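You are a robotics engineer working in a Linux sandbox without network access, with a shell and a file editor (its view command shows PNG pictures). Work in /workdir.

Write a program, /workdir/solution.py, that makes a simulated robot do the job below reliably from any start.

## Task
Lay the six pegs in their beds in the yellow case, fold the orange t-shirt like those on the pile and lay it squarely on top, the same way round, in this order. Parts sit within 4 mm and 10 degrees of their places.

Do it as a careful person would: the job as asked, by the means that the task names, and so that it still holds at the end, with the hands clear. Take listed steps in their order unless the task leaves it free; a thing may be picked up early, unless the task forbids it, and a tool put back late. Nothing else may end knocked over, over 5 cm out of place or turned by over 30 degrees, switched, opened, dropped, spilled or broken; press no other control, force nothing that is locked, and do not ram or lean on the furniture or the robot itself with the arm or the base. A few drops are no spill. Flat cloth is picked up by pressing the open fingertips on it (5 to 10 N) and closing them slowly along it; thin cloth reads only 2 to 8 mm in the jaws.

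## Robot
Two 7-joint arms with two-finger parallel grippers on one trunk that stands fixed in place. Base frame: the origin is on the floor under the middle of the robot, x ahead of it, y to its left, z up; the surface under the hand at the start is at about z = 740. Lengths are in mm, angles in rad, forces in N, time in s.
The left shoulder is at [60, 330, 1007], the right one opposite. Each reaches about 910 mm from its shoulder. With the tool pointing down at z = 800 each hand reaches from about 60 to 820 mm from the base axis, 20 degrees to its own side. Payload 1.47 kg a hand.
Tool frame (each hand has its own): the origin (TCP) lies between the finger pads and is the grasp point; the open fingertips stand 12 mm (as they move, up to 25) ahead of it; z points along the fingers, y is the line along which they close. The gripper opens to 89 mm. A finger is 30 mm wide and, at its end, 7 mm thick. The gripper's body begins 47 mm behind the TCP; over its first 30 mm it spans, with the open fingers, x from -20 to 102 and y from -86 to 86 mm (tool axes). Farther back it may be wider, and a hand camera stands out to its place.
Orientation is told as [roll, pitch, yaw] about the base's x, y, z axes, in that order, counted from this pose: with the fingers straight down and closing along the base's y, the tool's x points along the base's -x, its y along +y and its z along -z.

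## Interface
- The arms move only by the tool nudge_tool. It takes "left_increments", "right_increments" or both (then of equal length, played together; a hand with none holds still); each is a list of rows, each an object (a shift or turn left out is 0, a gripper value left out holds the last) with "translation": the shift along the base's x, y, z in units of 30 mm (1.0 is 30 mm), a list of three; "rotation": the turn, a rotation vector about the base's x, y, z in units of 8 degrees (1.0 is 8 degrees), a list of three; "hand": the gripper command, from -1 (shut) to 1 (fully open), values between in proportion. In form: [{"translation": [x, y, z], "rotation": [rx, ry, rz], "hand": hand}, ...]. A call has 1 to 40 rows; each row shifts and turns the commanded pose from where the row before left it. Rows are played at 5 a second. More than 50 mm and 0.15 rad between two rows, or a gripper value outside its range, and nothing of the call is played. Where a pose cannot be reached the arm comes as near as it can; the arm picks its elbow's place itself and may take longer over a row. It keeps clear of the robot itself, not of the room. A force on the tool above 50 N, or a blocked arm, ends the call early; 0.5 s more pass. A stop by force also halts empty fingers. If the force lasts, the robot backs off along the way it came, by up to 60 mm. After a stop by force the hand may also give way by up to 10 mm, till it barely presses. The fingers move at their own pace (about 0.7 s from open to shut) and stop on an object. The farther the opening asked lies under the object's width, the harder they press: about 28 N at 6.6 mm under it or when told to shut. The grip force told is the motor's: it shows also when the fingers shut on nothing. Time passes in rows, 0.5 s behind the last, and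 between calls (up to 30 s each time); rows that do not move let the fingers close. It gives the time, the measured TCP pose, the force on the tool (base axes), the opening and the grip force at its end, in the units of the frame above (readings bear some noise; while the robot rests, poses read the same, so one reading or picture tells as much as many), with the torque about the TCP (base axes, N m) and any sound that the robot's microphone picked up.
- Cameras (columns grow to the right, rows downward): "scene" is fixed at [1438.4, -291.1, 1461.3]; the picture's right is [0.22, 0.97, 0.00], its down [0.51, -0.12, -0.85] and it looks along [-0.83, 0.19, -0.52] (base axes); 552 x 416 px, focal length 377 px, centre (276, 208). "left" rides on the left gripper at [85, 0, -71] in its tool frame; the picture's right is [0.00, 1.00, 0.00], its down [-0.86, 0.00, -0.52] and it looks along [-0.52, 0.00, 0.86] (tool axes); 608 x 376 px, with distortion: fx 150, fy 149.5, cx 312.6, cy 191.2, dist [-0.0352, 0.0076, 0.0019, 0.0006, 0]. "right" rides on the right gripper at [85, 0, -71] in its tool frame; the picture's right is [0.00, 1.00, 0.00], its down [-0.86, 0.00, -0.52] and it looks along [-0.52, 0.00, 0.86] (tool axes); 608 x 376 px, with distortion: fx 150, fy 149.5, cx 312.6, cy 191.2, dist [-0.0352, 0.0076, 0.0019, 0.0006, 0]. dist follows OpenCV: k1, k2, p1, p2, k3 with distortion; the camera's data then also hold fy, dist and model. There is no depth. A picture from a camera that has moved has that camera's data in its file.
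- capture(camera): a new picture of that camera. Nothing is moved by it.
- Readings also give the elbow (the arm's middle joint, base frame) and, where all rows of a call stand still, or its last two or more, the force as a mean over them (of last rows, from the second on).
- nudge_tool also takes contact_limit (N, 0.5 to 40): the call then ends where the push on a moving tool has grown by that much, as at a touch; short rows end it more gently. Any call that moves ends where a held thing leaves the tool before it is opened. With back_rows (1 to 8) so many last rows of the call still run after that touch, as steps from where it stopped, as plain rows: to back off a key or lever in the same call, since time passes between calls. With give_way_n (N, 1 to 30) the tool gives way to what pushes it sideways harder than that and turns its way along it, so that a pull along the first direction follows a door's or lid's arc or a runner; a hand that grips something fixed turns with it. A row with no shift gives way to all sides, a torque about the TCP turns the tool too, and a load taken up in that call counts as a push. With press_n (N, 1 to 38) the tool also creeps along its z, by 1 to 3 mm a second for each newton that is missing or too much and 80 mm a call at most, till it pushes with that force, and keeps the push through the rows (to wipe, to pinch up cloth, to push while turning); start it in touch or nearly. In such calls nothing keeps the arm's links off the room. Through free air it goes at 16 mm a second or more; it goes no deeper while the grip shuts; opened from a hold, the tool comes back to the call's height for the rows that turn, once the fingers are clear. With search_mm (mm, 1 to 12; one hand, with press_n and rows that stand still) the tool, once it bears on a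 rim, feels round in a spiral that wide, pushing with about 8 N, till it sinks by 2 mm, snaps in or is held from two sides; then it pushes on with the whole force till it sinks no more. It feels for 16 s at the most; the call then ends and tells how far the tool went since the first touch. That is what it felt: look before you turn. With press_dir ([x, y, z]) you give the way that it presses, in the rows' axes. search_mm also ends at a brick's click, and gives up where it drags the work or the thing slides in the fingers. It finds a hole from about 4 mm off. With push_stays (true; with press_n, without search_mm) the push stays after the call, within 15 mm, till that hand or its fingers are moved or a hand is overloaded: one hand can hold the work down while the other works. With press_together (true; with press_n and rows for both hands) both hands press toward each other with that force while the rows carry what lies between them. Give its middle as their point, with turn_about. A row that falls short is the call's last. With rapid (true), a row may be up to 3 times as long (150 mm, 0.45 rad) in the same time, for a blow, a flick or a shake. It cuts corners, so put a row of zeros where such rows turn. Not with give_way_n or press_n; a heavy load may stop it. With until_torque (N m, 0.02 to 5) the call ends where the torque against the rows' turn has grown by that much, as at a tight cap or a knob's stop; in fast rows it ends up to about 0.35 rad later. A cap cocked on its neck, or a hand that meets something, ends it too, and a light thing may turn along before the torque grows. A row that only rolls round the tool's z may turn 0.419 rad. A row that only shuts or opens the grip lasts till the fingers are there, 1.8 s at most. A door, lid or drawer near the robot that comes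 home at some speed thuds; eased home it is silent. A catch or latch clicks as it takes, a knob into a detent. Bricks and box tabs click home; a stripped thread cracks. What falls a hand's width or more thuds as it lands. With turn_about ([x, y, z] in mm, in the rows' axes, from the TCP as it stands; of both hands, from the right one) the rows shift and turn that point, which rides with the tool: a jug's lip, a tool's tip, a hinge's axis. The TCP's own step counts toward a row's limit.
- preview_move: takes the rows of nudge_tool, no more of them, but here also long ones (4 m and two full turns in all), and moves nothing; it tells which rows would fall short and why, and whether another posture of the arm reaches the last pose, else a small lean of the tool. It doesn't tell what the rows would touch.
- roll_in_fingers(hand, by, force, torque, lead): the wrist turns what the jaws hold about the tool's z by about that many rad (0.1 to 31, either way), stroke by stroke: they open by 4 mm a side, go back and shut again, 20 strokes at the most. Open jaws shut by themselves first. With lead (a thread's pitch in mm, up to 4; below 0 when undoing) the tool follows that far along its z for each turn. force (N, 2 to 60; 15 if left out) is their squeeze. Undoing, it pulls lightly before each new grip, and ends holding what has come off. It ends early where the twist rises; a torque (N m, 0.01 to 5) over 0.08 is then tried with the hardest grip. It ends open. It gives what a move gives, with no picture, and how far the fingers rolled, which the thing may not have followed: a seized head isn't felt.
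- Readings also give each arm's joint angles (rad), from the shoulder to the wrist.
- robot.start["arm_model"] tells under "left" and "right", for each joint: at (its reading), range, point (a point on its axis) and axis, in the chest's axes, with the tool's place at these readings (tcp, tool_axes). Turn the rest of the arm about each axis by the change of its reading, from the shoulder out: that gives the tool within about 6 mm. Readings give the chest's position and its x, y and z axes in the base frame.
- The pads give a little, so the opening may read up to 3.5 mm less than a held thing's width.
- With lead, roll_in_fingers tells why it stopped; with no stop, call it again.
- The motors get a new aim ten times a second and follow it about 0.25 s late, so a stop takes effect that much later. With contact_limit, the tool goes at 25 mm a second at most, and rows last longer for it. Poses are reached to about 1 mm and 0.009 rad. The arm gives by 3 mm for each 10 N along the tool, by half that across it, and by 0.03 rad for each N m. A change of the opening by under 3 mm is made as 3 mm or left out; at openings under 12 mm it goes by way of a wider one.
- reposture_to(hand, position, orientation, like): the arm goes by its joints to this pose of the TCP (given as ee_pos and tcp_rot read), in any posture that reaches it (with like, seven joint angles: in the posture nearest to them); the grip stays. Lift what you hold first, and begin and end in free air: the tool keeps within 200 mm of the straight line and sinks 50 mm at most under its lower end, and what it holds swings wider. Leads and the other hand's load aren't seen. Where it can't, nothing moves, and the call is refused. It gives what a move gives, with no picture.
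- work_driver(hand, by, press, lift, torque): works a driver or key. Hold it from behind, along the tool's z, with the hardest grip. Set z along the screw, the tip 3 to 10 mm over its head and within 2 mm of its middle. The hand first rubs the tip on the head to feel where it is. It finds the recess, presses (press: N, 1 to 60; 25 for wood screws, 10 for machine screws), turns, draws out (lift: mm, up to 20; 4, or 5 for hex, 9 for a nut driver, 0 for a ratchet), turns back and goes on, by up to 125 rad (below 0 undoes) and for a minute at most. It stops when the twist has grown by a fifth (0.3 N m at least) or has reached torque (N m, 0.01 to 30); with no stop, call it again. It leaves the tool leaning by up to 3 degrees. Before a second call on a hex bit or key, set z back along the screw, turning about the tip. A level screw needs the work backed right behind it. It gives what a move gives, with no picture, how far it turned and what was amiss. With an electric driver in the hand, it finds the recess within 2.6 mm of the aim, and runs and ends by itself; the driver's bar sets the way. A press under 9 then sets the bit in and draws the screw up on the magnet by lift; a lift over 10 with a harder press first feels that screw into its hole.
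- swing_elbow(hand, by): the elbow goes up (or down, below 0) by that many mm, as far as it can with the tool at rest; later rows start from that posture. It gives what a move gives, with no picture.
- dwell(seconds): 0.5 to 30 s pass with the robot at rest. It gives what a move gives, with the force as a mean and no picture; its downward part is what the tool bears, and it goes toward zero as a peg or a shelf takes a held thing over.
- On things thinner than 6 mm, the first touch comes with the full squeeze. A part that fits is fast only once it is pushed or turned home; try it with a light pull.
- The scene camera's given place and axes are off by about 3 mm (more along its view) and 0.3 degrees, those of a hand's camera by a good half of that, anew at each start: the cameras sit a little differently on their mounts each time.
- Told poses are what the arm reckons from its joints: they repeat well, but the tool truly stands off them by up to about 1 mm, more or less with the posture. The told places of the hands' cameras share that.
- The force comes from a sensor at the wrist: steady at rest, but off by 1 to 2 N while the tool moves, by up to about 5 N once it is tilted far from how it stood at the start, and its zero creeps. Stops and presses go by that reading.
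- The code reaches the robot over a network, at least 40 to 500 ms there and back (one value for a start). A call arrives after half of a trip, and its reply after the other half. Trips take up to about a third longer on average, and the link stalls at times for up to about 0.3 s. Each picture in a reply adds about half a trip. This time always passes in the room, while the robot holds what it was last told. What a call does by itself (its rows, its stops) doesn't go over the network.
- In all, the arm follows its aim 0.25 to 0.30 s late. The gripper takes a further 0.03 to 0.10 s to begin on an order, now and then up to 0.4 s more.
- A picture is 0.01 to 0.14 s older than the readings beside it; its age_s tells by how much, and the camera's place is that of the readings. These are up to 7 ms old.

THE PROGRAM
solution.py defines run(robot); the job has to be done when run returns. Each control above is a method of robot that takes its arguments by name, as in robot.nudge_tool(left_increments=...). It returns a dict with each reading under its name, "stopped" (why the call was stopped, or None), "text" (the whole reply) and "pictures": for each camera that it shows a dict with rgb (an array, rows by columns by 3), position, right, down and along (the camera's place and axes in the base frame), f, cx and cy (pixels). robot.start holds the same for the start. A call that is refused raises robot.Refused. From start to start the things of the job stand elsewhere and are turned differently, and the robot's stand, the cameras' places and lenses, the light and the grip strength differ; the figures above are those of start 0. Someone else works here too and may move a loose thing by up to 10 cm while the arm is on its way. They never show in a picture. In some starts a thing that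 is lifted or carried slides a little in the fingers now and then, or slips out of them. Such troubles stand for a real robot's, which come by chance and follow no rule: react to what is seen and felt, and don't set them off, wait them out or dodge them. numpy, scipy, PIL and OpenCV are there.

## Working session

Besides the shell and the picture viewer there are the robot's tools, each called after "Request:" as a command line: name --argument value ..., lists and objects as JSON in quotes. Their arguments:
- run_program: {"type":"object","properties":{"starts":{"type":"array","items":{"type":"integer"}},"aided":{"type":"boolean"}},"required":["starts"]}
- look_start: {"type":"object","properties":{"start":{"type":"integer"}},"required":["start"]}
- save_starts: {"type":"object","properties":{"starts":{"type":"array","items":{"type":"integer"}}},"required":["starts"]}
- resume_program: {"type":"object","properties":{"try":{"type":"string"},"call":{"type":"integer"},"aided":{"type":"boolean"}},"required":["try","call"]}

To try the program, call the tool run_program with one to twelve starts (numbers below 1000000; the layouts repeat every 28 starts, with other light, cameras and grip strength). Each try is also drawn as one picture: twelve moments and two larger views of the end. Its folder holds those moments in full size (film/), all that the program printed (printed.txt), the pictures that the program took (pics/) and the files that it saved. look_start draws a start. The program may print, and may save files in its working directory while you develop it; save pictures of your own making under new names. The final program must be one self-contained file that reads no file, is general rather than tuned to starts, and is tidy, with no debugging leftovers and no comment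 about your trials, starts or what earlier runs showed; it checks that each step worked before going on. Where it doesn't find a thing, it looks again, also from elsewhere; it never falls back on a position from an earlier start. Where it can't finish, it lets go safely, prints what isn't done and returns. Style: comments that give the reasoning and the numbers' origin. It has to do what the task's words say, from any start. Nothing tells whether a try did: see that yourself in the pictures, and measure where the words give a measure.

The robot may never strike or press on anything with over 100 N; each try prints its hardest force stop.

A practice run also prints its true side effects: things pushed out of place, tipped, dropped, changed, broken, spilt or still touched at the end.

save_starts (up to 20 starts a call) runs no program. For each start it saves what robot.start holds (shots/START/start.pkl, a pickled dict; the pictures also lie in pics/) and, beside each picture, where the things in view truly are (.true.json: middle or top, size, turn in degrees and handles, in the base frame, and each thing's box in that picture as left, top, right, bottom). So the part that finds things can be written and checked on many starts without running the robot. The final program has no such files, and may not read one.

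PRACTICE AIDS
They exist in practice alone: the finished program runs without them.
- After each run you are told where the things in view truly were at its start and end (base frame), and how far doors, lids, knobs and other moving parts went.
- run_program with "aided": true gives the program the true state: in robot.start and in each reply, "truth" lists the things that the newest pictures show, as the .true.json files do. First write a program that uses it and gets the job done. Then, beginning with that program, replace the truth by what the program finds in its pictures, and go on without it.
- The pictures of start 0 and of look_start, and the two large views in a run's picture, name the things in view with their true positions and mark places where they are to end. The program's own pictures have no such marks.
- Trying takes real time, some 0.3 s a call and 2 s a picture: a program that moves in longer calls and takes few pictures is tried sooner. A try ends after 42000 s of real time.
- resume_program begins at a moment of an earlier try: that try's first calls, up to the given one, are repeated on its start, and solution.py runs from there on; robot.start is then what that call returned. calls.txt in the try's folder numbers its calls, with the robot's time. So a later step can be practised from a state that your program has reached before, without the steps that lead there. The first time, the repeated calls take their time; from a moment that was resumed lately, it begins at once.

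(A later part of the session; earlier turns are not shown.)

Request:
run_program --starts '[0,2,4,8,10,12,17,19]' --aided true

```text
start 0: the program ran to its end; ended at 568 s after 331 calls; force stops 0; side effects: none; picture: runs/017_start0/film.png
truly, at the start (base frame, mm): yellow peg case middle [520.0, 137.0, 747.0], turned -125.0 degrees; blue storm peg middle [683.0, 114.0, 752.0], turned 89.0 degrees; blue storm peg middle [694.0, 208.0, 752.0], turned 76.0 degrees; blue storm peg middle [727.0, 109.0, 752.0], turned -93.0 degrees; blue storm peg middle [738.0, 203.0, 752.0], turned -103.0 degrees; blue storm peg middle [771.0, 104.0, 752.0], turned 87.0 degrees; blue storm peg middle [782.0, 198.0, 752.0], turned 78.0 degrees; orange t-shirt middle [427.0, -547.0, 778.0], its own corners (two of the hem, then the upper outer ends) [[522.0, -512.0, 747.0], [430.0, -512.0, 745.0], [356.0, -477.0, 748.0], [464.0, -641.0, 745.0]], the middle of its top edge [334.0, -591.0, 755.0], 23% lying open; laundry soap bar middle [530.0, 640.0, 875.0], turned -160.0 degrees; kitchen scale middle [760.0, 720.0, 869.0], turned 0.0 degrees
truly, at the end (base frame, mm): yellow peg case middle [523.0, 159.0, 747.0], turned -127.0 degrees; blue storm peg middle [464.0, 149.0, 759.0], turned 56.0 degrees; blue storm peg middle [485.0, 125.0, 763.0], turned 53.0 degrees; blue storm peg middle [515.0, 218.0, 759.0], turned -130.0 degrees; blue storm peg middle [738.0, 203.0, 752.0], turned -103.0 degrees; blue storm peg middle [771.0, 104.0, 752.0], turned 87.0 degrees; blue storm peg middle [782.0, 198.0, 752.0], turned 78.0 degrees; orange t-shirt middle [427.0, -547.0, 778.0], its own corners (two of the hem, then the upper outer ends) [[522.0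, -512.0, 747.0], [430.0, -512.0, 745.0], [356.0, -477.0, 748.0], [464.0, -641.0, 745.0]], the middle of its top edge [334.0, -591.0, 755.0], 23% lying open; peg tray middle [733.0, 156.0, 746.0], turned 83.0 degrees; folded blue shorts middle [689.0, 35.0, 599.0], turned 91.0 degrees; folded grey shorts middle [686.0, 38.0, 584.0], turned 89.0 degrees; shorts pile board middle [685.0, 35.0, 573.0], turned 90.0 degrees; swift parts tray middle [655.0, 130.0, 426.0], turned 90.0 degrees
Trying again: the fingers came down on something beside the peg
Trying again: the case could not be kept in view
Not done: not all the pegs lie in their beds

start 2: the program ran to its end; ended at 443 s after 235 calls; force stops 0; side effects: none; picture: runs/017_start2/film.png
truly, at the start (base frame, mm): yellow peg case middle [512.0, 258.0, 747.0], turned -103.0 degrees; blue storm peg middle [692.0, 268.0, 752.0], turned 92.0 degrees; blue storm peg middle [699.0, 362.0, 752.0], turned 79.0 degrees; blue storm peg middle [735.0, 265.0, 752.0], turned -90.0 degrees; blue storm peg middle [742.0, 359.0, 752.0], turned -100.0 degrees; blue storm peg middle [779.0, 262.0, 752.0], turned 90.0 degrees; blue storm peg middle [786.0, 356.0, 752.0], turned 81.0 degrees; orange t-shirt middle [430.0, -408.0, 778.0], its own corners (two of the hem, then the upper outer ends) [[527.0, -378.0, 747.0], [435.0, -373.0, 745.0], [363.0, -334.0, 748.0], [462.0, -504.0, 745.0]], the middle of its top edge [334.0, -446.0, 755.0], 23% lying open; laundry soap bar middle [530.0, 790.0, 875.0], turned -160.0 degrees; small white clothes basket middle [428.0, -419.0, 785.0], turned 89.0 degrees
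truly, at the end (base frame, mm): yellow peg case middle [530.0, 269.0, 747.0], turned -109.0 degrees; blue storm peg middle [477.0, 242.0, 759.0], turned 74.0 degrees; blue storm peg middle [515.0, 229.0, 759.0], turned 72.0 degrees; blue storm peg middle [506.0, 330.0, 761.0], turned -110.0 degrees; blue storm peg middle [742.0, 359.0, 752.0], turned -100.0 degrees; blue storm peg middle [779.0, 262.0, 752.0], turned 90.0 degrees; blue storm peg middle [786.0, 356.0, 752.0], turned 81.0 degrees; orange t-shirt middle [430.0, -408.0, 778.0], its own corners (two of the hem, then the upper outer ends) [[527.0, -378.0, 747.0], [435.0, -373.0, 745.0], [363.0, -334.0, 748.0], [462.0, -504.0, 745.0]], the middle of its top edge [334.0, -446.0, 755.0], 23% lying open; peg tray middle [739.0, 312.0, 746.0], turned 86.0 degrees; folded blue shorts middle [689.0, 185.0, 599.0], turned 91.0 degrees; folded grey shorts middle [686.0, 188.0, 584.0], turned 89.0 degrees; shorts pile board middle [685.0, 185.0, 573.0], turned 90.0 degrees; folded blue t-shirt middle [705.0, -409.0, 776.0], turned 94.0 degrees; small white clothes basket middle [428.0, -419.0, 785.0], turned 89.0 degrees; folded green t-shirt middle [701.0, -406.0, 756.0], turned 92.0 degrees
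Trying again: the fingers came down on something beside the peg
Trying again: the fingers came down on something beside the peg
Trying again: the fingers came down on something beside the peg
Trying again: the fingers came down on something beside the peg
Trying again: the fingers came down on something beside the peg
Trying again: the fingers came down on something beside the peg
Trying again: the fingers came down on something beside the peg
Trying again: the fingers came down on something beside the peg
Trying again: the fingers came down on something beside the peg
Not done: not all the pegs lie in their beds

start 4: the program ran to its end; ended at 293 s after 199 calls; force stops 2, the hardest at 137 N; side effects: none; picture: runs/017_start4/film.png
truly, at the start (base frame, mm): yellow peg case middle [468.0, 246.0, 747.0], turned -112.0 degrees; blue storm peg middle [631.0, 227.0, 752.0], turned 96.0 degrees; blue storm peg middle [630.0, 322.0, 752.0], turned 83.0 degrees; blue storm peg middle [675.0, 228.0, 752.0], turned -86.0 degrees; blue storm peg middle [674.0, 322.0, 752.0], turned -96.0 degrees; blue storm peg middle [719.0, 228.0, 752.0], turned 94.0 degrees; blue storm peg middle [718.0, 322.0, 752.0], turned 85.0 degrees; orange t-shirt middle [373.0, -443.0, 778.0], its own corners (two of the hem, then the upper outer ends) [[472.0, -419.0, 747.0], [380.0, -408.0, 745.0], [310.0, -366.0, 748.0], [400.0, -541.0, 745.0]], the middle of its top edge [276.0, -476.0, 755.0], 23% lying open; small white clothes basket middle [371.0, -453.0, 785.0], turned 86.0 degrees
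truly, at the end (base frame, mm): yellow peg case middle [459.0, 254.0, 747.0], turned -114.0 degrees; blue storm peg middle [404.0, 231.0, 761.0], turned 71.0 degrees; blue storm peg middle [447.0, 354.0, 763.0], turned 155.0 degrees; blue storm peg middle [674.0, 228.0, 752.0], turned -86.0 degrees; blue storm peg middle [674.0, 322.0, 752.0], turned -96.0 degrees; blue storm peg middle [718.0, 228.0, 752.0], turned 94.0 degrees; blue storm peg middle [718.0, 322.0, 752.0], turned 85.0 degrees; orange t-shirt middle [373.0, -443.0, 778.0], its own corners (two of the hem, then the upper outer ends) [[472.0, -419.0, 747.0], [380.0, -408.0, 745.0], [310.0, -366.0, 748.0], [400.0, -541.0, 745.0]], the middle of its top edge [276.0, -476.0, 755.0], 23% lying open; peg tray middle [674.0, 275.0, 746.0], turned 90.0 degrees
Trying again: the fingers came down on something beside the peg
Trying again: the case could not be kept in view
Trying again: the fingers came down on something beside the peg
Trying again: the fingers came down on something beside the peg
Trying again: the fingers came down on something beside the peg
Trying again: the fingers came down on something beside the peg
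Trying again: the fingers came down on something beside the peg
Trying again: the fingers came down on something beside the peg
Trying again: the fingers came down on something beside the peg
Trying again: the fingers came down on something beside the peg
Trying again: the fingers came down on something beside the peg
Trying again: the fingers came down on something beside the peg
Trying again: the fingers came down on something beside the peg
Trying again: the fingers came down on something beside the peg
Trying again: the fingers came down on something beside the peg
Not done: not all the pegs lie in their beds

start 8: the program ran to its end; ended at 375 s after 199 calls; force stops 0; side effects: none; picture: runs/017_start8/film.png
truly, at the start (base frame, mm): yellow peg case middle [588.0, 186.0, 747.0], turned 94.0 degrees; blue storm peg middle [720.0, 229.0, 752.0], turned 89.0 degrees; blue storm peg middle [732.0, 323.0, 752.0], turned 76.0 degrees; blue storm peg middle [764.0, 223.0, 752.0], turned -93.0 degrees; blue storm peg middle [776.0, 317.0, 752.0], turned -103.0 degrees; blue storm peg middle [808.0, 218.0, 752.0], turned 87.0 degrees; blue storm peg middle [820.0, 311.0, 752.0], turned 78.0 degrees; orange t-shirt middle [471.0, -420.0, 778.0], its own corners (two of the hem, then the upper outer ends) [[568.0, -391.0, 747.0], [476.0, -385.0, 745.0], [404.0, -346.0, 748.0], [502.0, -516.0, 745.0]], the middle of its top edge [375.0, -458.0, 755.0], 23% lying open; laundry soap bar middle [580.0, 740.0, 875.0], turned -160.0 degrees; small white clothes basket middle [469.0, -431.0, 785.0], turned 88.0 degrees
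truly, at the end (base frame, mm): yellow peg case middle [589.0, 194.0, 747.0], turned 90.0 degrees; blue storm peg middle [546.0, 151.0, 759.0], turned 92.0 degrees; blue storm peg middle [732.0, 323.0, 752.0], turned 76.0 degrees; blue storm peg middle [546.0, 238.0, 759.0], turned -90.0 degrees; blue storm peg middle [776.0, 317.0, 752.0], turned -103.0 degrees; blue storm peg middle [808.0, 218.0, 752.0], turned 87.0 degrees; blue storm peg middle [820.0, 311.0, 752.0], turned 78.0 degrees; orange t-shirt middle [471.0, -420.0, 778.0], its own corners (two of the hem, then the upper outer ends) [[568.0, -391.0, 747.0], [476.0, -385.0, 745.0], [404.0, -346.0, 748.0], [502.0, -516.0, 745.0]], the middle of its top edge [375.0, -458.0, 755.0], 23% lying open; peg tray middle [770.0, 270.0, 746.0], turned 83.0 degrees; small white clothes basket middle [469.0, -431.0, 785.0], turned 88.0 degrees
Trying again: the peg has been moved
Trying again: the peg has been moved
Trying again: the peg has been moved
Trying again: the peg has been moved
Trying again: the peg has been moved
Trying again: the peg has been moved
Trying again: the peg has been moved
Trying again: the fingers came down on something beside the peg
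Trying again: the fingers came down on something beside the peg
Trying again: the fingers came down on something beside the peg
Trying again: the peg has been moved
Not done: not all the pegs lie in their beds

start 10: the program ran to its end; ended at 481 s after 274 calls; force stops 0; side effects: none; picture: runs/017_start10/film.png
truly, at the start (base frame, mm): yellow peg case middle [507.0, 335.0, 747.0], turned -68.0 degrees; blue storm peg middle [676.0, 259.0, 752.0], turned 105.0 degrees; blue storm peg middle [662.0, 352.0, 752.0], turned 92.0 degrees; blue storm peg middle [719.0, 265.0, 752.0], turned -77.0 degrees; blue storm peg middle [705.0, 358.0, 752.0], turned -87.0 degrees; blue storm peg middle [763.0, 272.0, 752.0], turned 103.0 degrees; blue storm peg middle [749.0, 365.0, 752.0], turned 94.0 degrees; orange t-shirt middle [421.0, -401.0, 778.0], its own corners (two of the hem, then the upper outer ends) [[517.0, -368.0, 747.0], [425.0, -365.0, 745.0], [352.0, -330.0, 748.0], [457.0, -495.0, 745.0]], the middle of its top edge [328.0, -443.0, 755.0], 23% lying open; peg tray middle [712.0, 312.0, 746.0], turned 99.0 degrees
truly, at the end (base frame, mm): yellow peg case middle [508.0, 344.0, 747.0], turned -71.0 degrees; blue storm peg middle [641.0, 226.0, 757.0], turned 143.0 degrees; blue storm peg middle [455.0, 373.0, 759.0], turned 112.0 degrees; blue storm peg middle [724.0, 268.0, 752.0], turned -76.0 degrees; blue storm peg middle [479.0, 299.0, 761.0], turned -75.0 degrees; blue storm peg middle [767.0, 276.0, 752.0], turned 104.0 degrees; blue storm peg middle [751.0, 368.0, 752.0], turned 95.0 degrees; orange t-shirt middle [421.0, -401.0, 778.0], its own corners (two of the hem, then the upper outer ends) [[517.0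, -368.0, 747.0], [425.0, -365.0, 745.0], [352.0, -330.0, 748.0], [457.0, -495.0, 745.0]], the middle of its top edge [328.0, -443.0, 755.0], 23% lying open; peg tray middle [716.0, 315.0, 746.0], turned 100.0 degrees; small white clothes basket middle [420.0, -411.0, 785.0], turned 91.0 degrees; folded blue t-shirt middle [699.0, -433.0, 776.0], turned 89.0 degrees
Trying again: the peg is not in the fingers
Trying again: the case could not be kept in view
Trying again: the case could not be kept in view
Trying again: the fingers came down on something beside the peg
Trying again: the fingers came down on something beside the peg
Trying again: the fingers came down on something beside the peg
Trying again: the fingers came down on something beside the peg
Trying again: the fingers came down on something beside the peg
Trying again: the fingers came down on something beside the peg
Not done: not all the pegs lie in their beds

start 12: the program ran to its end; ended at 532 s after 309 calls; force stops 0; side effects: none; picture: runs/017_start12/film.png
truly, at the start (base frame, mm): yellow peg case middle [489.0, 119.0, 747.0], turned 140.0 degrees; blue storm peg middle [695.0, 100.0, 752.0], turned 99.0 degrees; blue storm peg middle [691.0, 194.0, 752.0], turned 86.0 degrees; blue storm peg middle [739.0, 102.0, 752.0], turned -83.0 degrees; blue storm peg middle [735.0, 196.0, 752.0], turned -93.0 degrees; blue storm peg middle [783.0, 104.0, 752.0], turned 97.0 degrees; blue storm peg middle [779.0, 198.0, 752.0], turned 88.0 degrees; orange t-shirt middle [420.0, -550.0, 778.0], its own corners (two of the hem, then the upper outer ends) [[518.0, -523.0, 747.0], [426.0, -515.0, 745.0], [355.0, -475.0, 748.0], [449.0, -647.0, 745.0]], the middle of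 its top edge [324.0, -586.0, 755.0], 23% lying open; laundry soap bar middle [530.0, 640.0, 875.0], turned -160.0 degrees; kitchen scale middle [760.0, 720.0, 869.0], turned 0.0 degrees; kitchen scale tare button middle [815.0, 634.0, 879.0], slid to -0.0 (shut 0.0, open 2.0); small white clothes basket middle [418.0, -561.0, 785.0], turned 87.0 degrees
truly, at the end (base frame, mm): yellow peg case middle [504.0, 145.0, 747.0], turned 129.0 degrees; blue storm peg middle [448.0, 146.0, 761.0], turned 128.0 degrees; blue storm peg middle [622.0, 161.0, 748.0], turned 134.0 degrees; blue storm peg middle [739.0, 102.0, 752.0], turned -83.0 degrees; blue storm peg middle [495.0, 83.0, 759.0], turned -48.0 degrees; blue storm peg middle [783.0, 104.0, 752.0], turned 97.0 degrees; blue storm peg middle [779.0, 198.0, 752.0], turned 88.0 degrees; orange t-shirt middle [420.0, -550.0, 778.0], its own corners (two of the hem, then the upper outer ends) [[518.0, -523.0, 747.0], [426.0, -515.0, 745.0], [355.0, -475.0, 748.0], [449.0, -647.0, 745.0]], the middle of its top edge [324.0, -586.0, 755.0], 23% lying open; peg tray middle [737.0, 149.0, 746.0], turned 93.0 degrees; folded blue shorts middle [689.0, 35.0, 599.0], turned 91.0 degrees; folded grey shorts middle [686.0, 38.0, 584.0], turned 89.0 degrees; shorts pile board middle [685.0, 35.0, 573.0], turned 90.0 degrees
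truly, parts that move: kitchen scale tare button slides from 0 (shut) to 2 (open) mm: -0 at the start, -0 to -0 on the way, -0 at the end
Trying again: the case could not be kept in view
Trying again: the peg is not in the fingers
Trying again: the case could not be kept in view
Trying again: the fingers came down on something beside the peg
Trying again: the fingers came down on something beside the peg
Trying again: the fingers came down on something beside the peg
Not done: not all the pegs lie in their beds

start 17: the program ran to its end; ended at 387 s after 209 calls; force stops 3, the hardest at 101 N; side effects: none; picture: runs/017_start17/film.png
truly, at the start (base frame, mm): yellow peg case middle [531.0, 293.0, 747.0], turned -19.0 degrees; blue storm peg middle [722.0, 209.0, 752.0], turned 97.0 degrees; blue storm peg middle [721.0, 303.0, 752.0], turned 84.0 degrees; blue storm peg middle [766.0, 209.0, 752.0], turned -85.0 degrees; blue storm peg middle [765.0, 303.0, 752.0], turned -95.0 degrees; blue storm peg middle [810.0, 209.0, 752.0], turned 95.0 degrees; blue storm peg middle [809.0, 304.0, 752.0], turned 86.0 degrees; orange t-shirt middle [481.0, -450.0, 778.0], its own corners (two of the hem, then the upper outer ends) [[578.0, -418.0, 747.0], [486.0, -414.0, 745.0], [413.0, -377.0, 748.0], [516.0, -545.0, 745.0]], the middle of its top edge [387.0, -490.0, 755.0], 23% lying open; peg tray middle [765.0, 256.0, 746.0], turned 91.0 degrees; small white clothes basket middle [480.0, -460.0, 785.0], turned 90.0 degrees
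truly, at the end (base frame, mm): yellow peg case middle [533.0, 308.0, 747.0], turned -21.0 degrees; blue storm peg middle [509.0, 362.0, 761.0], turned 157.0 degrees; blue storm peg middle [482.0, 281.0, 761.0], turned 162.0 degrees; blue storm peg middle [766.0, 209.0, 752.0], turned -85.0 degrees; blue storm peg middle [504.0, 306.0, 772.0], turned -93.0 degrees; blue storm peg middle [810.0, 209.0, 752.0], turned 95.0 degrees; blue storm peg middle [809.0, 304.0, 752.0], turned 86.0 degrees; orange t-shirt middle [481.0, -450.0, 778.0], its own corners (two of the hem, then the upper outer ends) [[578.0, -418.0, 747.0], [486.0, -414.0, 745.0], [413.0, -377.0, 748.0], [516.0, -545.0, 745.0]], the middle of its top edge [387.0, -490.0, 755.0], 23% lying open; peg tray middle [765.0, 256.0, 746.0], turned 91.0 degrees
Trying again: the peg is not in the fingers
Trying again: the fingers came down on something beside the peg
Trying again: the fingers came down on something beside the peg
Trying again: the fingers came down on something beside the peg
Trying again: the fingers came down on something beside the peg
Trying again: the fingers came down on something beside the peg
Trying again: the fingers came down on something beside the peg
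Trying again: the fingers came down on something beside the peg
Trying again: the fingers came down on something beside the peg
Trying again: the fingers came down on something beside the peg
Trying again: the fingers came down on something beside the peg
Trying again: the fingers came down on something beside the peg
Not done: not all the pegs lie in their beds

start 19: the program ran to its end; ended at 255 s after 177 calls; force stops 0; side effects: none; picture: runs/017_start19/film.png
truly, at the start (base frame, mm): yellow peg case middle [521.0, 264.0, 747.0], turned -79.0 degrees; blue storm peg middle [684.0, 248.0, 752.0], turned 86.0 degrees; blue storm peg middle [699.0, 341.0, 752.0], turned 73.0 degrees; blue storm peg middle [727.0, 241.0, 752.0], turned -96.0 degrees; blue storm peg middle [743.0, 334.0, 752.0], turned -106.0 degrees; blue storm peg middle [770.0, 234.0, 752.0], turned 84.0 degrees; blue storm peg middle [786.0, 327.0, 752.0], turned 75.0 degrees; orange t-shirt middle [421.0, -385.0, 778.0], its own corners (two of the hem, then the upper outer ends) [[519.0, -361.0, 747.0], [428.0, -351.0, 745.0], [358.0, -308.0, 748.0], [448.0, -483.0, 745.0]], the middle of its top edge [324.0, -419.0, 755.0], 23% lying open; small white clothes basket middle [418.0, -396.0, 785.0], turned 86.0 degrees
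truly, at the end (base frame, mm): yellow peg case middle [518.0, 268.0, 747.0], turned -80.0 degrees; blue storm peg middle [469.0, 306.0, 759.0], turned 101.0 degrees; blue storm peg middle [482.0, 217.0, 759.0], turned 99.0 degrees; blue storm peg middle [727.0, 241.0, 752.0], turned -95.0 degrees; blue storm peg middle [742.0, 334.0, 752.0], turned -105.0 degrees; blue storm peg middle [770.0, 234.0, 752.0], turned 85.0 degrees; blue storm peg middle [786.0, 327.0, 752.0], turned 76.0 degrees; orange t-shirt middle [421.0, -385.0, 778.0], its own corners (two of the hem, then the upper outer ends) [[519.0, -361.0, 747.0], [428.0, -351.0, 745.0], [358.0, -308.0, 748.0], [448.0, -483.0, 745.0]], the middle of its top edge [324.0, -419.0, 755.0], 23% lying open; peg tray middle [734.0, 287.0, 746.0], turned 81.0 degrees; small white clothes basket middle [418.0, -396.0, 785.0], turned 86.0 degrees; folded blue t-shirt middle [701.0, -420.0, 776.0], turned 94.0 degrees; folded green t-shirt middle [697.0, -418.0, 756.0], turned 93.0 degrees
Trying again: the fingers came down on something beside the peg
Trying again: the fingers came down on something beside the peg
Trying again: the fingers came down on something beside the peg
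Trying again: the fingers came down on something beside the peg
Trying again: the fingers came down on something beside the peg
Trying again: the fingers came down on something beside the peg
Trying again: the fingers came down on something beside the peg
Trying again: the fingers came down on something beside the peg
Trying again: the fingers came down on something beside the peg
Trying again: the fingers came down on something beside the peg
Trying again: the fingers came down on something beside the peg
Trying again: the fingers came down on something beside the peg
Trying again: the fingers came down on something beside the peg
Trying again: the fingers came down on something beside the peg
Trying again: the fingers came down on something beside the peg
Not done: not all the pegs lie in their beds
```

```bash
cd /workdir; head -60 runs/017_start0/log.txt | cut -c1-230; for d in runs/017_*; do echo $d; grep -c . $d/log.txt; grep -E '>>>|!!|is_seated \w' $d/log.txt | cut -c1-150| uniq -c | head -12; done
```

```text
#1 run t=7.4 r=12 L=[500, 270, 1075] w88.8 g0 [0, 0, 0] R=[482, -330, 1104] w88.8 g0 [0, 0, 0] 
#2 survey_pegs t=9.7 r=4 L=[620.0, 260.8, 1025.3] w88.8 g0 [0, 0, 0] 
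#3 cap left survey_pegs
    find_case [520.0, 140.0, 54.0]
    find_pegs [[727.5, 110.0, 84.0], [770.0, 105.0, 84.0], [780.0, 197.5, 78.0], [737.5, 202.5, 72.0], [695.0, 210.0, 72.0], [682.5, 115.0, 84.0]]
    fit_case [[523.2, 138.4, 54.9], 1.014, 0.889]
#4 pick_peg t=13.5 r=5 L=[683.2, 115.4, 835.7] w32.8 g0 [0, 0, 0] 
#5 cap left pick_peg
    find_pegs [[684.5, 117.0, 90.0], [726.5, 109.5, 90.0]]
    fit_peg [[684.0, 118.3, 89.8], 0.89]
#6 pick_peg t=15.7 r=3 L=[683.5, 132.4, 790.2] w32.8 g0 [0, 0, 0] 
#7 pick_peg t=17.8 r=5 L=[683.2, 131.7, 769.6] w33.3 g0 [0, 0, 0] stopped in row 8 (left hand): the force on the tool changed by as much as was asked; the commanded pose now li
#8 pick_peg t=18.7 r=2 L=[684.3, 132.5, 777.1] w32.8 g0 [0, 0, 0] 
#9 pick_peg t=19.7 r=3 L=[684.2, 132.5, 777.0] w18.4 g26 [0, 0, 0] 
#10 pick_peg t=20.8 r=3 L=[683.9, 132.4, 809.7] w18.4 g26 [0, 0, 0] 
    pick_peg [-1.0, 6.8]
#11 seat_peg t=23.1 r=6 L=[470.2, 138.0, 805.1] w18.4 g26 [0, 0, 0] 
#12 cap left seat_peg
    fit_case [[520.6, 137.1, 55.0], 0.986, 0.935]
    fit_peg [[465.7, 132.3, 54.5], 0.74]
#13 seat_peg t=24.2 r=3 L=[465.0, 132.4, 804.9] w18.4 g26 [0, 0, 0] 
#14 cap left seat_peg
    fit_case [[521.1, 137.3, 54.9], 0.989, 0.948]
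    fit_peg [[462.1, 128.4, 54.6], 0.721]
#15 seat_peg t=25.7 r=4 L=[463.1, 130.9, 789.2] w18.4 g26 [0, 0, 0] 
#16 seat_peg t=27.1 r=4 L=[462.8, 131.4, 784.6] w18.4 g26 [0, 0, 0] stopped in row 3 (left hand): the force on the tool changed by as much as was asked; the commanded pose now li
#17 seat_peg t=28.2 r=2 L=[462.9, 131.3, 784.5] w30.4 g0 [0, 0, 0] 
#18 seat_peg t=29.2 r=2 L=[463.0, 130.9, 824.6] w30.4 g0 [0, 0, 0] 
#19 cap left is_seated
    fit_case [[521.5, 137.6, 54.9], 0.994, 0.844]
    fit_peg [[453.9, 117.5, 54.4], 0.903]
    is_seated False
#20 survey_pegs t=31.6 r=4 L=[627.5, 188.1, 1024.8] w88.8 g0 [0, 0, 0] 
#21 cap left survey_pegs
    find_case [522.5, 140.0, 54.0]
    find_pegs [[770.0, 105.0, 84.0], [727.5, 110.0, 84.0], [450.0, 117.5, 54.0], [782.5, 200.0, 78.0], [695.0, 210.0, 72.0], [737.5, 200.0, 72.0]]
    fit_case [[523.1, 138.1, 54.9], 1.007, 0.828]
#22 pick_peg t=35.1 r=5 L=[449.6, 116.9, 835.2] w33.3 g0 [0, 0, 0] 
#23 cap left pick_peg
    find_pegs [[458.0, 122.5, 54.0]]
    fit_peg [[455.5, 119.5, 55.0], 0.784]
#24 pick_peg t=36.6 r=2 L=[463.7, 131.0, 800.1] w33.3 g0 [0, 0, 1] 
#25 pick_peg t=38.7 r=4 L=[463.8, 130.5, 779.7] w33.3 g0 [0, 0, 0] stopped in row 7 (left hand): the force on the tool changed by as much as was asked; the commanded pose now li
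#26 pick_peg t=39.6 r=2 L=[463.5, 131.8, 786.7] w33.3 g0 [0, 0, 0] 
#27 pick_peg t=40.6 r=3 L=[463.6, 131.8, 786.6] w18.4 g25 [0, 0, 0] 
#28 pick_peg t=41.7 r=3 L=[462.9, 130.7, 810.3] w18.4 g24 [0, 0, 0] 
    pick_peg [-1.0, 6.3]
#29 seat_peg t=42.5 r=2 L=[470.1, 139.0, 804.4] w18.4 g24 [0, 0, 0] 
#30 cap left seat_peg
    fit_case [[521.1, 137.2, 54.8], 0.99, 0.939]
    fit_peg [[465.9, 132.6, 55.0], 0.743]
#31 seat_peg t=43.6 r=3 L=[464.4, 133.1, 804.1] w18.4 g24 [0, 0, 0] 
#32 cap left seat_peg
    fit_case [[520.9, 137.2, 54.8], 0.988, 0.943]
    fit_peg [[461.8, 128.4, 54.6], 0.749]
#33 seat_peg t=45.1 r=4 L=[463.3, 131.3, 788.7] w18.4 g24 [0, 0, 0] 
#34 seat_peg t=46.4 r=3 L=[463.3, 131.1, 786.5] w18.4 g24 [0, 1, 1] stopped in row 3 (left hand): the force on the tool changed by as much as was asked; the commanded pose now li
#35 seat_peg t=63.6 r=55 L=[465.0, 130.9, 784.2] w18.4 g24 [3, 0, 5] 
#36 seat_peg t=65.1 r=4 L=[464.7, 130.8, 784.1] w30.4 g0 [0, 0, 0] 
#37 seat_peg t=66.2 r=2 L=[460.4, 132.0, 819.3] w30.4 g0 [0, 0, 0] 
runs/017_start0
555
      5     is_seated False
      1     is_seated True
      1     is_seated False
      1 #142 seat_peg t=252.1 r=58 L=[460.3, 154.9, 783.9] w17.9 g25 [1, 0, 1] stopped in row 2 (left hand): it sank and bears again, or is held from two side
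      1     is_seated True
      1     is_seated False
      1     is_seated True
      4     is_seated False
      1     is_seated True
      1 #289 seat_peg t=523.6 r=82 L=[509.0, 210.9, 780.2] w17.9 g24 [0, 0, 1] stopped in row 2 (left hand): it sank and bears again, or is held from two side
      1     is_seated False
      1 >>> Trying again: the fingers came down on something beside the peg
runs/017_start10
462
      1     is_seated False
      1     is_seated True
      5     is_seated False
      1     is_seated True
      1 >>> Trying again: the peg is not in the fingers
      1     is_seated False
      2 >>> Trying again: the case could not be kept in view
      6 >>> Trying again: the fingers came down on something beside the peg
      1 >>> Not done: not all the pegs lie in their beds
runs/017_start12
520
      1     is_seated True
      4     is_seated False
      1     is_seated True
      3     is_seated False
      2     is_seated True
      1     is_seated False
      1 >>> Trying again: the case could not be kept in view
      1 >>> Trying again: the peg is not in the fingers
      1 >>> Trying again: the case could not be kept in view
      3 >>> Trying again: the fingers came down on something beside the peg
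      1 >>> Not done: not all the pegs lie in their beds
runs/017_start17
350
      1     is_seated True
      1 >>> Trying again: the peg is not in the fingers
      1     is_seated False
      1 >>> Trying again: the fingers came down on something beside the peg
      1     is_seated True
      1 #83 seat_peg t=171.6 r=59 L=[502.9, 313.6, 783.2] w18.1 g21 [0, 0, 0] stopped in row 2 (left hand): it sank and bears again, or is held from two sides
      3     is_seated False
     10 >>> Trying again: the fingers came down on something beside the peg
      1 >>> Not done: not all the pegs lie in their beds
runs/017_start19
301
      1     is_seated False
      2     is_seated True
     15 >>> Trying again: the fingers came down on something beside the peg
      1 >>> Not done: not all the pegs lie in their beds
runs/017_start2
393
      2     is_seated False
      1     is_seated True
      4     is_seated False
      1     is_seated True
      1     is_seated False
      9 >>> Trying again: the fingers came down on something beside the peg
      1 >>> Not done: not all the pegs lie in their beds
runs/017_start4
340
      1     is_seated False
      1 >>> Trying again: the fingers came down on something beside the peg
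      1     is_seated False
      1 >>> Trying again: the case could not be kept in view
     10 >>> Trying again: the fingers came down on something beside the peg
      1     is_seated False
      3 >>> Trying again: the fingers came down on something beside the peg
      1 >>> Not done: not all the pegs lie in their beds
runs/017_start8
345
      5     is_seated False
      2     is_seated True
      7 >>> Trying again: the peg has been moved
      3 >>> Trying again: the fingers came down on something beside the peg
      1 >>> Trying again: the peg has been moved
      1 >>> Not done: not all the pegs lie in their beds
```

```bash
cd /workdir; ls; ls dev dev/src; ls runs | tail -20; cat dev/src/10_rig.py
```

```text
__pycache__
dev
log.txt
pics
runs
shots
solution.py
start0
tmp
dev:
base.py
build.sh
crops.py
e1.py
e10.py
e11.py
e12.py
e13.py
e2.py
e3.py
e4.py
e5.py
e6.py
e7.py
e8.py
e9.py
mk.sh
montage.py
overlay.py
picio.py
src
x_pegs.py

dev/src:
10_rig.py
20_see.py
30_pegs.py
008_start1
008_start16
008_start25
008_start6
009_start6
010_start6
011_start6
012_start6
013_start6
014_start6
015_start6
016_start6
017_start0
017_start10
017_start12
017_start17
017_start19
017_start2
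017_start4
017_start8
"""Lay six pegs in their case, then fold the T-shirt and lay it on the pile.

Lengths are in mm, angles in degrees, and places in the robot's base frame.
A hand's place is always that of its shut fingertips.
"""
import cv2
import numpy as np
from scipy.spatial.transform import Rotation

TABLE = 740.0
SIDE = {'left': 1, 'right': -1}
OTHER = {'left': 'right', 'right': 'left'}
OPEN = 89.0
TIP = 25.0      # the shut fingertips stand this far ahead of the TCP
UP = np.array([0.0, 0.0, 1.0])


class Setback(Exception):
    """A step did not work; the text says how."""


def vec(*parts):
    return np.hstack(parts).astype(float)


def norm(v):
    return float(np.linalg.norm(v))


def heading(angle):
    """Level unit vector at this angle from the base's x."""
    return vec(np.cos(np.radians(angle)), np.sin(np.radians(angle)), 0)


def bearing(v):
    return float(np.degrees(np.arctan2(v[1], v[0])))


def nearest_turn(angle, to, period=360):
    """The angle that is the same as this one and lies nearest to another."""
    return to + (angle - to + period / 2) % period - period / 2


# ---------------------------------------------------------------- moving

def tool(yaw, lean=(0, 0)):
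    """Axes of a tool that is turned by yaw and then leant.

    The lean is a level vector: it tells where the fingers point, and its
    length by how many degrees. The camera is on the left at yaw -90, ahead at
    -180 and on the right at -270; the wrist's stops lie around 0 and -360.
    """
    swing = Rotation.from_rotvec(np.radians([lean[1], -lean[0], 0]))
    twist = Rotation.from_euler('z', yaw, degrees=True)
    return (swing * twist).as_matrix() @ np.diag([-1.0, 1.0, -1.0])


def yaw_and_lean(axes, near=-180):
    """The inverse of tool(), as one vector."""
    z = axes[:, 2]
    lean = z[:2] * np.degrees(np.arctan2(norm(z[:2]), -z[2])) / max(norm(z[:2]), 1e-9)
    return vec(nearest_turn(bearing((tool(-180, lean).T @ axes)[[0, 1], 0] * [1, -1]) - 180, near), lean)


def within_reach(hand, tip, axes):
    """These axes, leant away from the shoulder as far as the reach demands.

    From the arm's model: the last joint's bend lies 272 mm behind the tips,
    the wrist's centre 76 mm beside that, and it gets 640 mm from the shoulder.
    """
    shoulder = vec(60, 330 * SIDE[hand], 1007)
    hinge = np.cross(-UP, heading(bearing(tip - shoulder)))
    for angle in np.radians(np.arange(80)):
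        leant = Rotation.from_rotvec(hinge * angle).as_matrix() @ axes
        z = leant[:, 2]
        bend = tip - 272 * z - shoulder
        beside = bend - z * (bend @ z)
        if norm(bend - 76 * beside / norm(beside)) < 628:
            break
    return leant


class Rig:
    """The robot, with its last readings."""

    def __init__(self, robot):
        self.robot = robot
        self.state = robot.start

    def axes(self, hand):
        turn = Rotation.from_euler('xyz', self.state[hand + '_tcp_rot'])
        return turn.as_matrix() @ tool(0)

    def tip(self, hand):
        return vec(self.state[hand + '_ee_pos']) + TIP * self.axes(hand)[:, 2]

    def opening(self, hand):
        return self.state[hand + '_grip_width']

    def force(self, hand):
        return vec(self.state[hand + '_contact_force'])

    def look(self, camera):
        return Picture(self.robot.capture(camera=camera)['pictures'][camera])

    def play(self, rows, **options):
        """Play rows for one hand or both; False if the call was stopped."""
        for first in range(0, len(next(iter(rows.values()))), 40):
            self.state = self.robot.nudge_tool(
                **{hand + '_increments': r[first:first + 40] for hand, r in rows.items()}, **options)
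            if self.state['stopped']:
                return False
        return True

    def move(self, ways, step=40, **options):
        """Move hands together along waypoints (tip, axes, opening).

        None keeps what was. Yaw and lean change evenly, so no turn passes the
        wrist's stop; the last joint tells on which side of it a hand is now.
        """
        knots = {}
        for hand, way in ways.items():
            tip, axes = self.tip(hand), self.axes(hand)
            near = SIDE[hand] * np.degrees(self.state[hand + '_joint angles'][6]) - 180
            knots[hand] = [vec(tip, yaw_and_lean(axes, near))]
            for new_tip, new_axes, _ in way:
                tip = tip if new_tip is None else vec(new_tip)
                if new_axes is None:
                    knots[hand].append(vec(tip, knots[hand][-1][3:]))
                else:
                    knots[hand].append(vec(tip, yaw_and_lean(within_reach(hand, tip, new_axes))))
        # A row may turn by 8.6 degrees; yaw and lean add up at the worst.
        counts = np.max([[max(1, norm(d[:3]) / step, (abs(d[3]) + norm(d[4:])) / 8)
                          for d in np.diff(k, axis=0)] for k in knots.values()], axis=0)
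        rows = {hand: [] for hand in ways}
        for hand, k in knots.items():
            for start, end, count, (_, _, opening) in zip(k, k[1:], np.ceil(counts), ways[hand]):
                poses = np.linspace(start, end, int(count) + 1)
                for a, b in zip(poses, poses[1:]):
                    was, will = tool(a[3], a[4:]), tool(b[3], b[4:])
                    shift = b[:3] - a[:3] - TIP * (will[:, 2] - was[:, 2])
                    turn = np.degrees(Rotation.from_matrix(will @ was.T).as_rotvec())
                    row = {'translation': (shift / 30).tolist(), 'rotation': (turn / 8).tolist()}
                    if opening is not None:
                        row['hand'] = 2 * opening / OPEN - 1
                    rows[hand].append(row)
        return self.play(rows, **options)

    def go(self, hand, tip=None, axes=None, opening=None, **options):
        return self.move({hand: [(tip, axes, opening)]}, **options)

    def grip(self, hands, opening, **options):
        """Open or shut the fingers on the spot."""
        return self.play({hand: [{'hand': 2 * opening / OPEN - 1}] for hand in hands}, **options)

    def touch_down(self, hand, lowest):
        """Sink till the hand feels something; tells whether it did."""
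        return not self.go(hand, vec(self.tip(hand)[:2], lowest), step=4, contact_limit=3)
```

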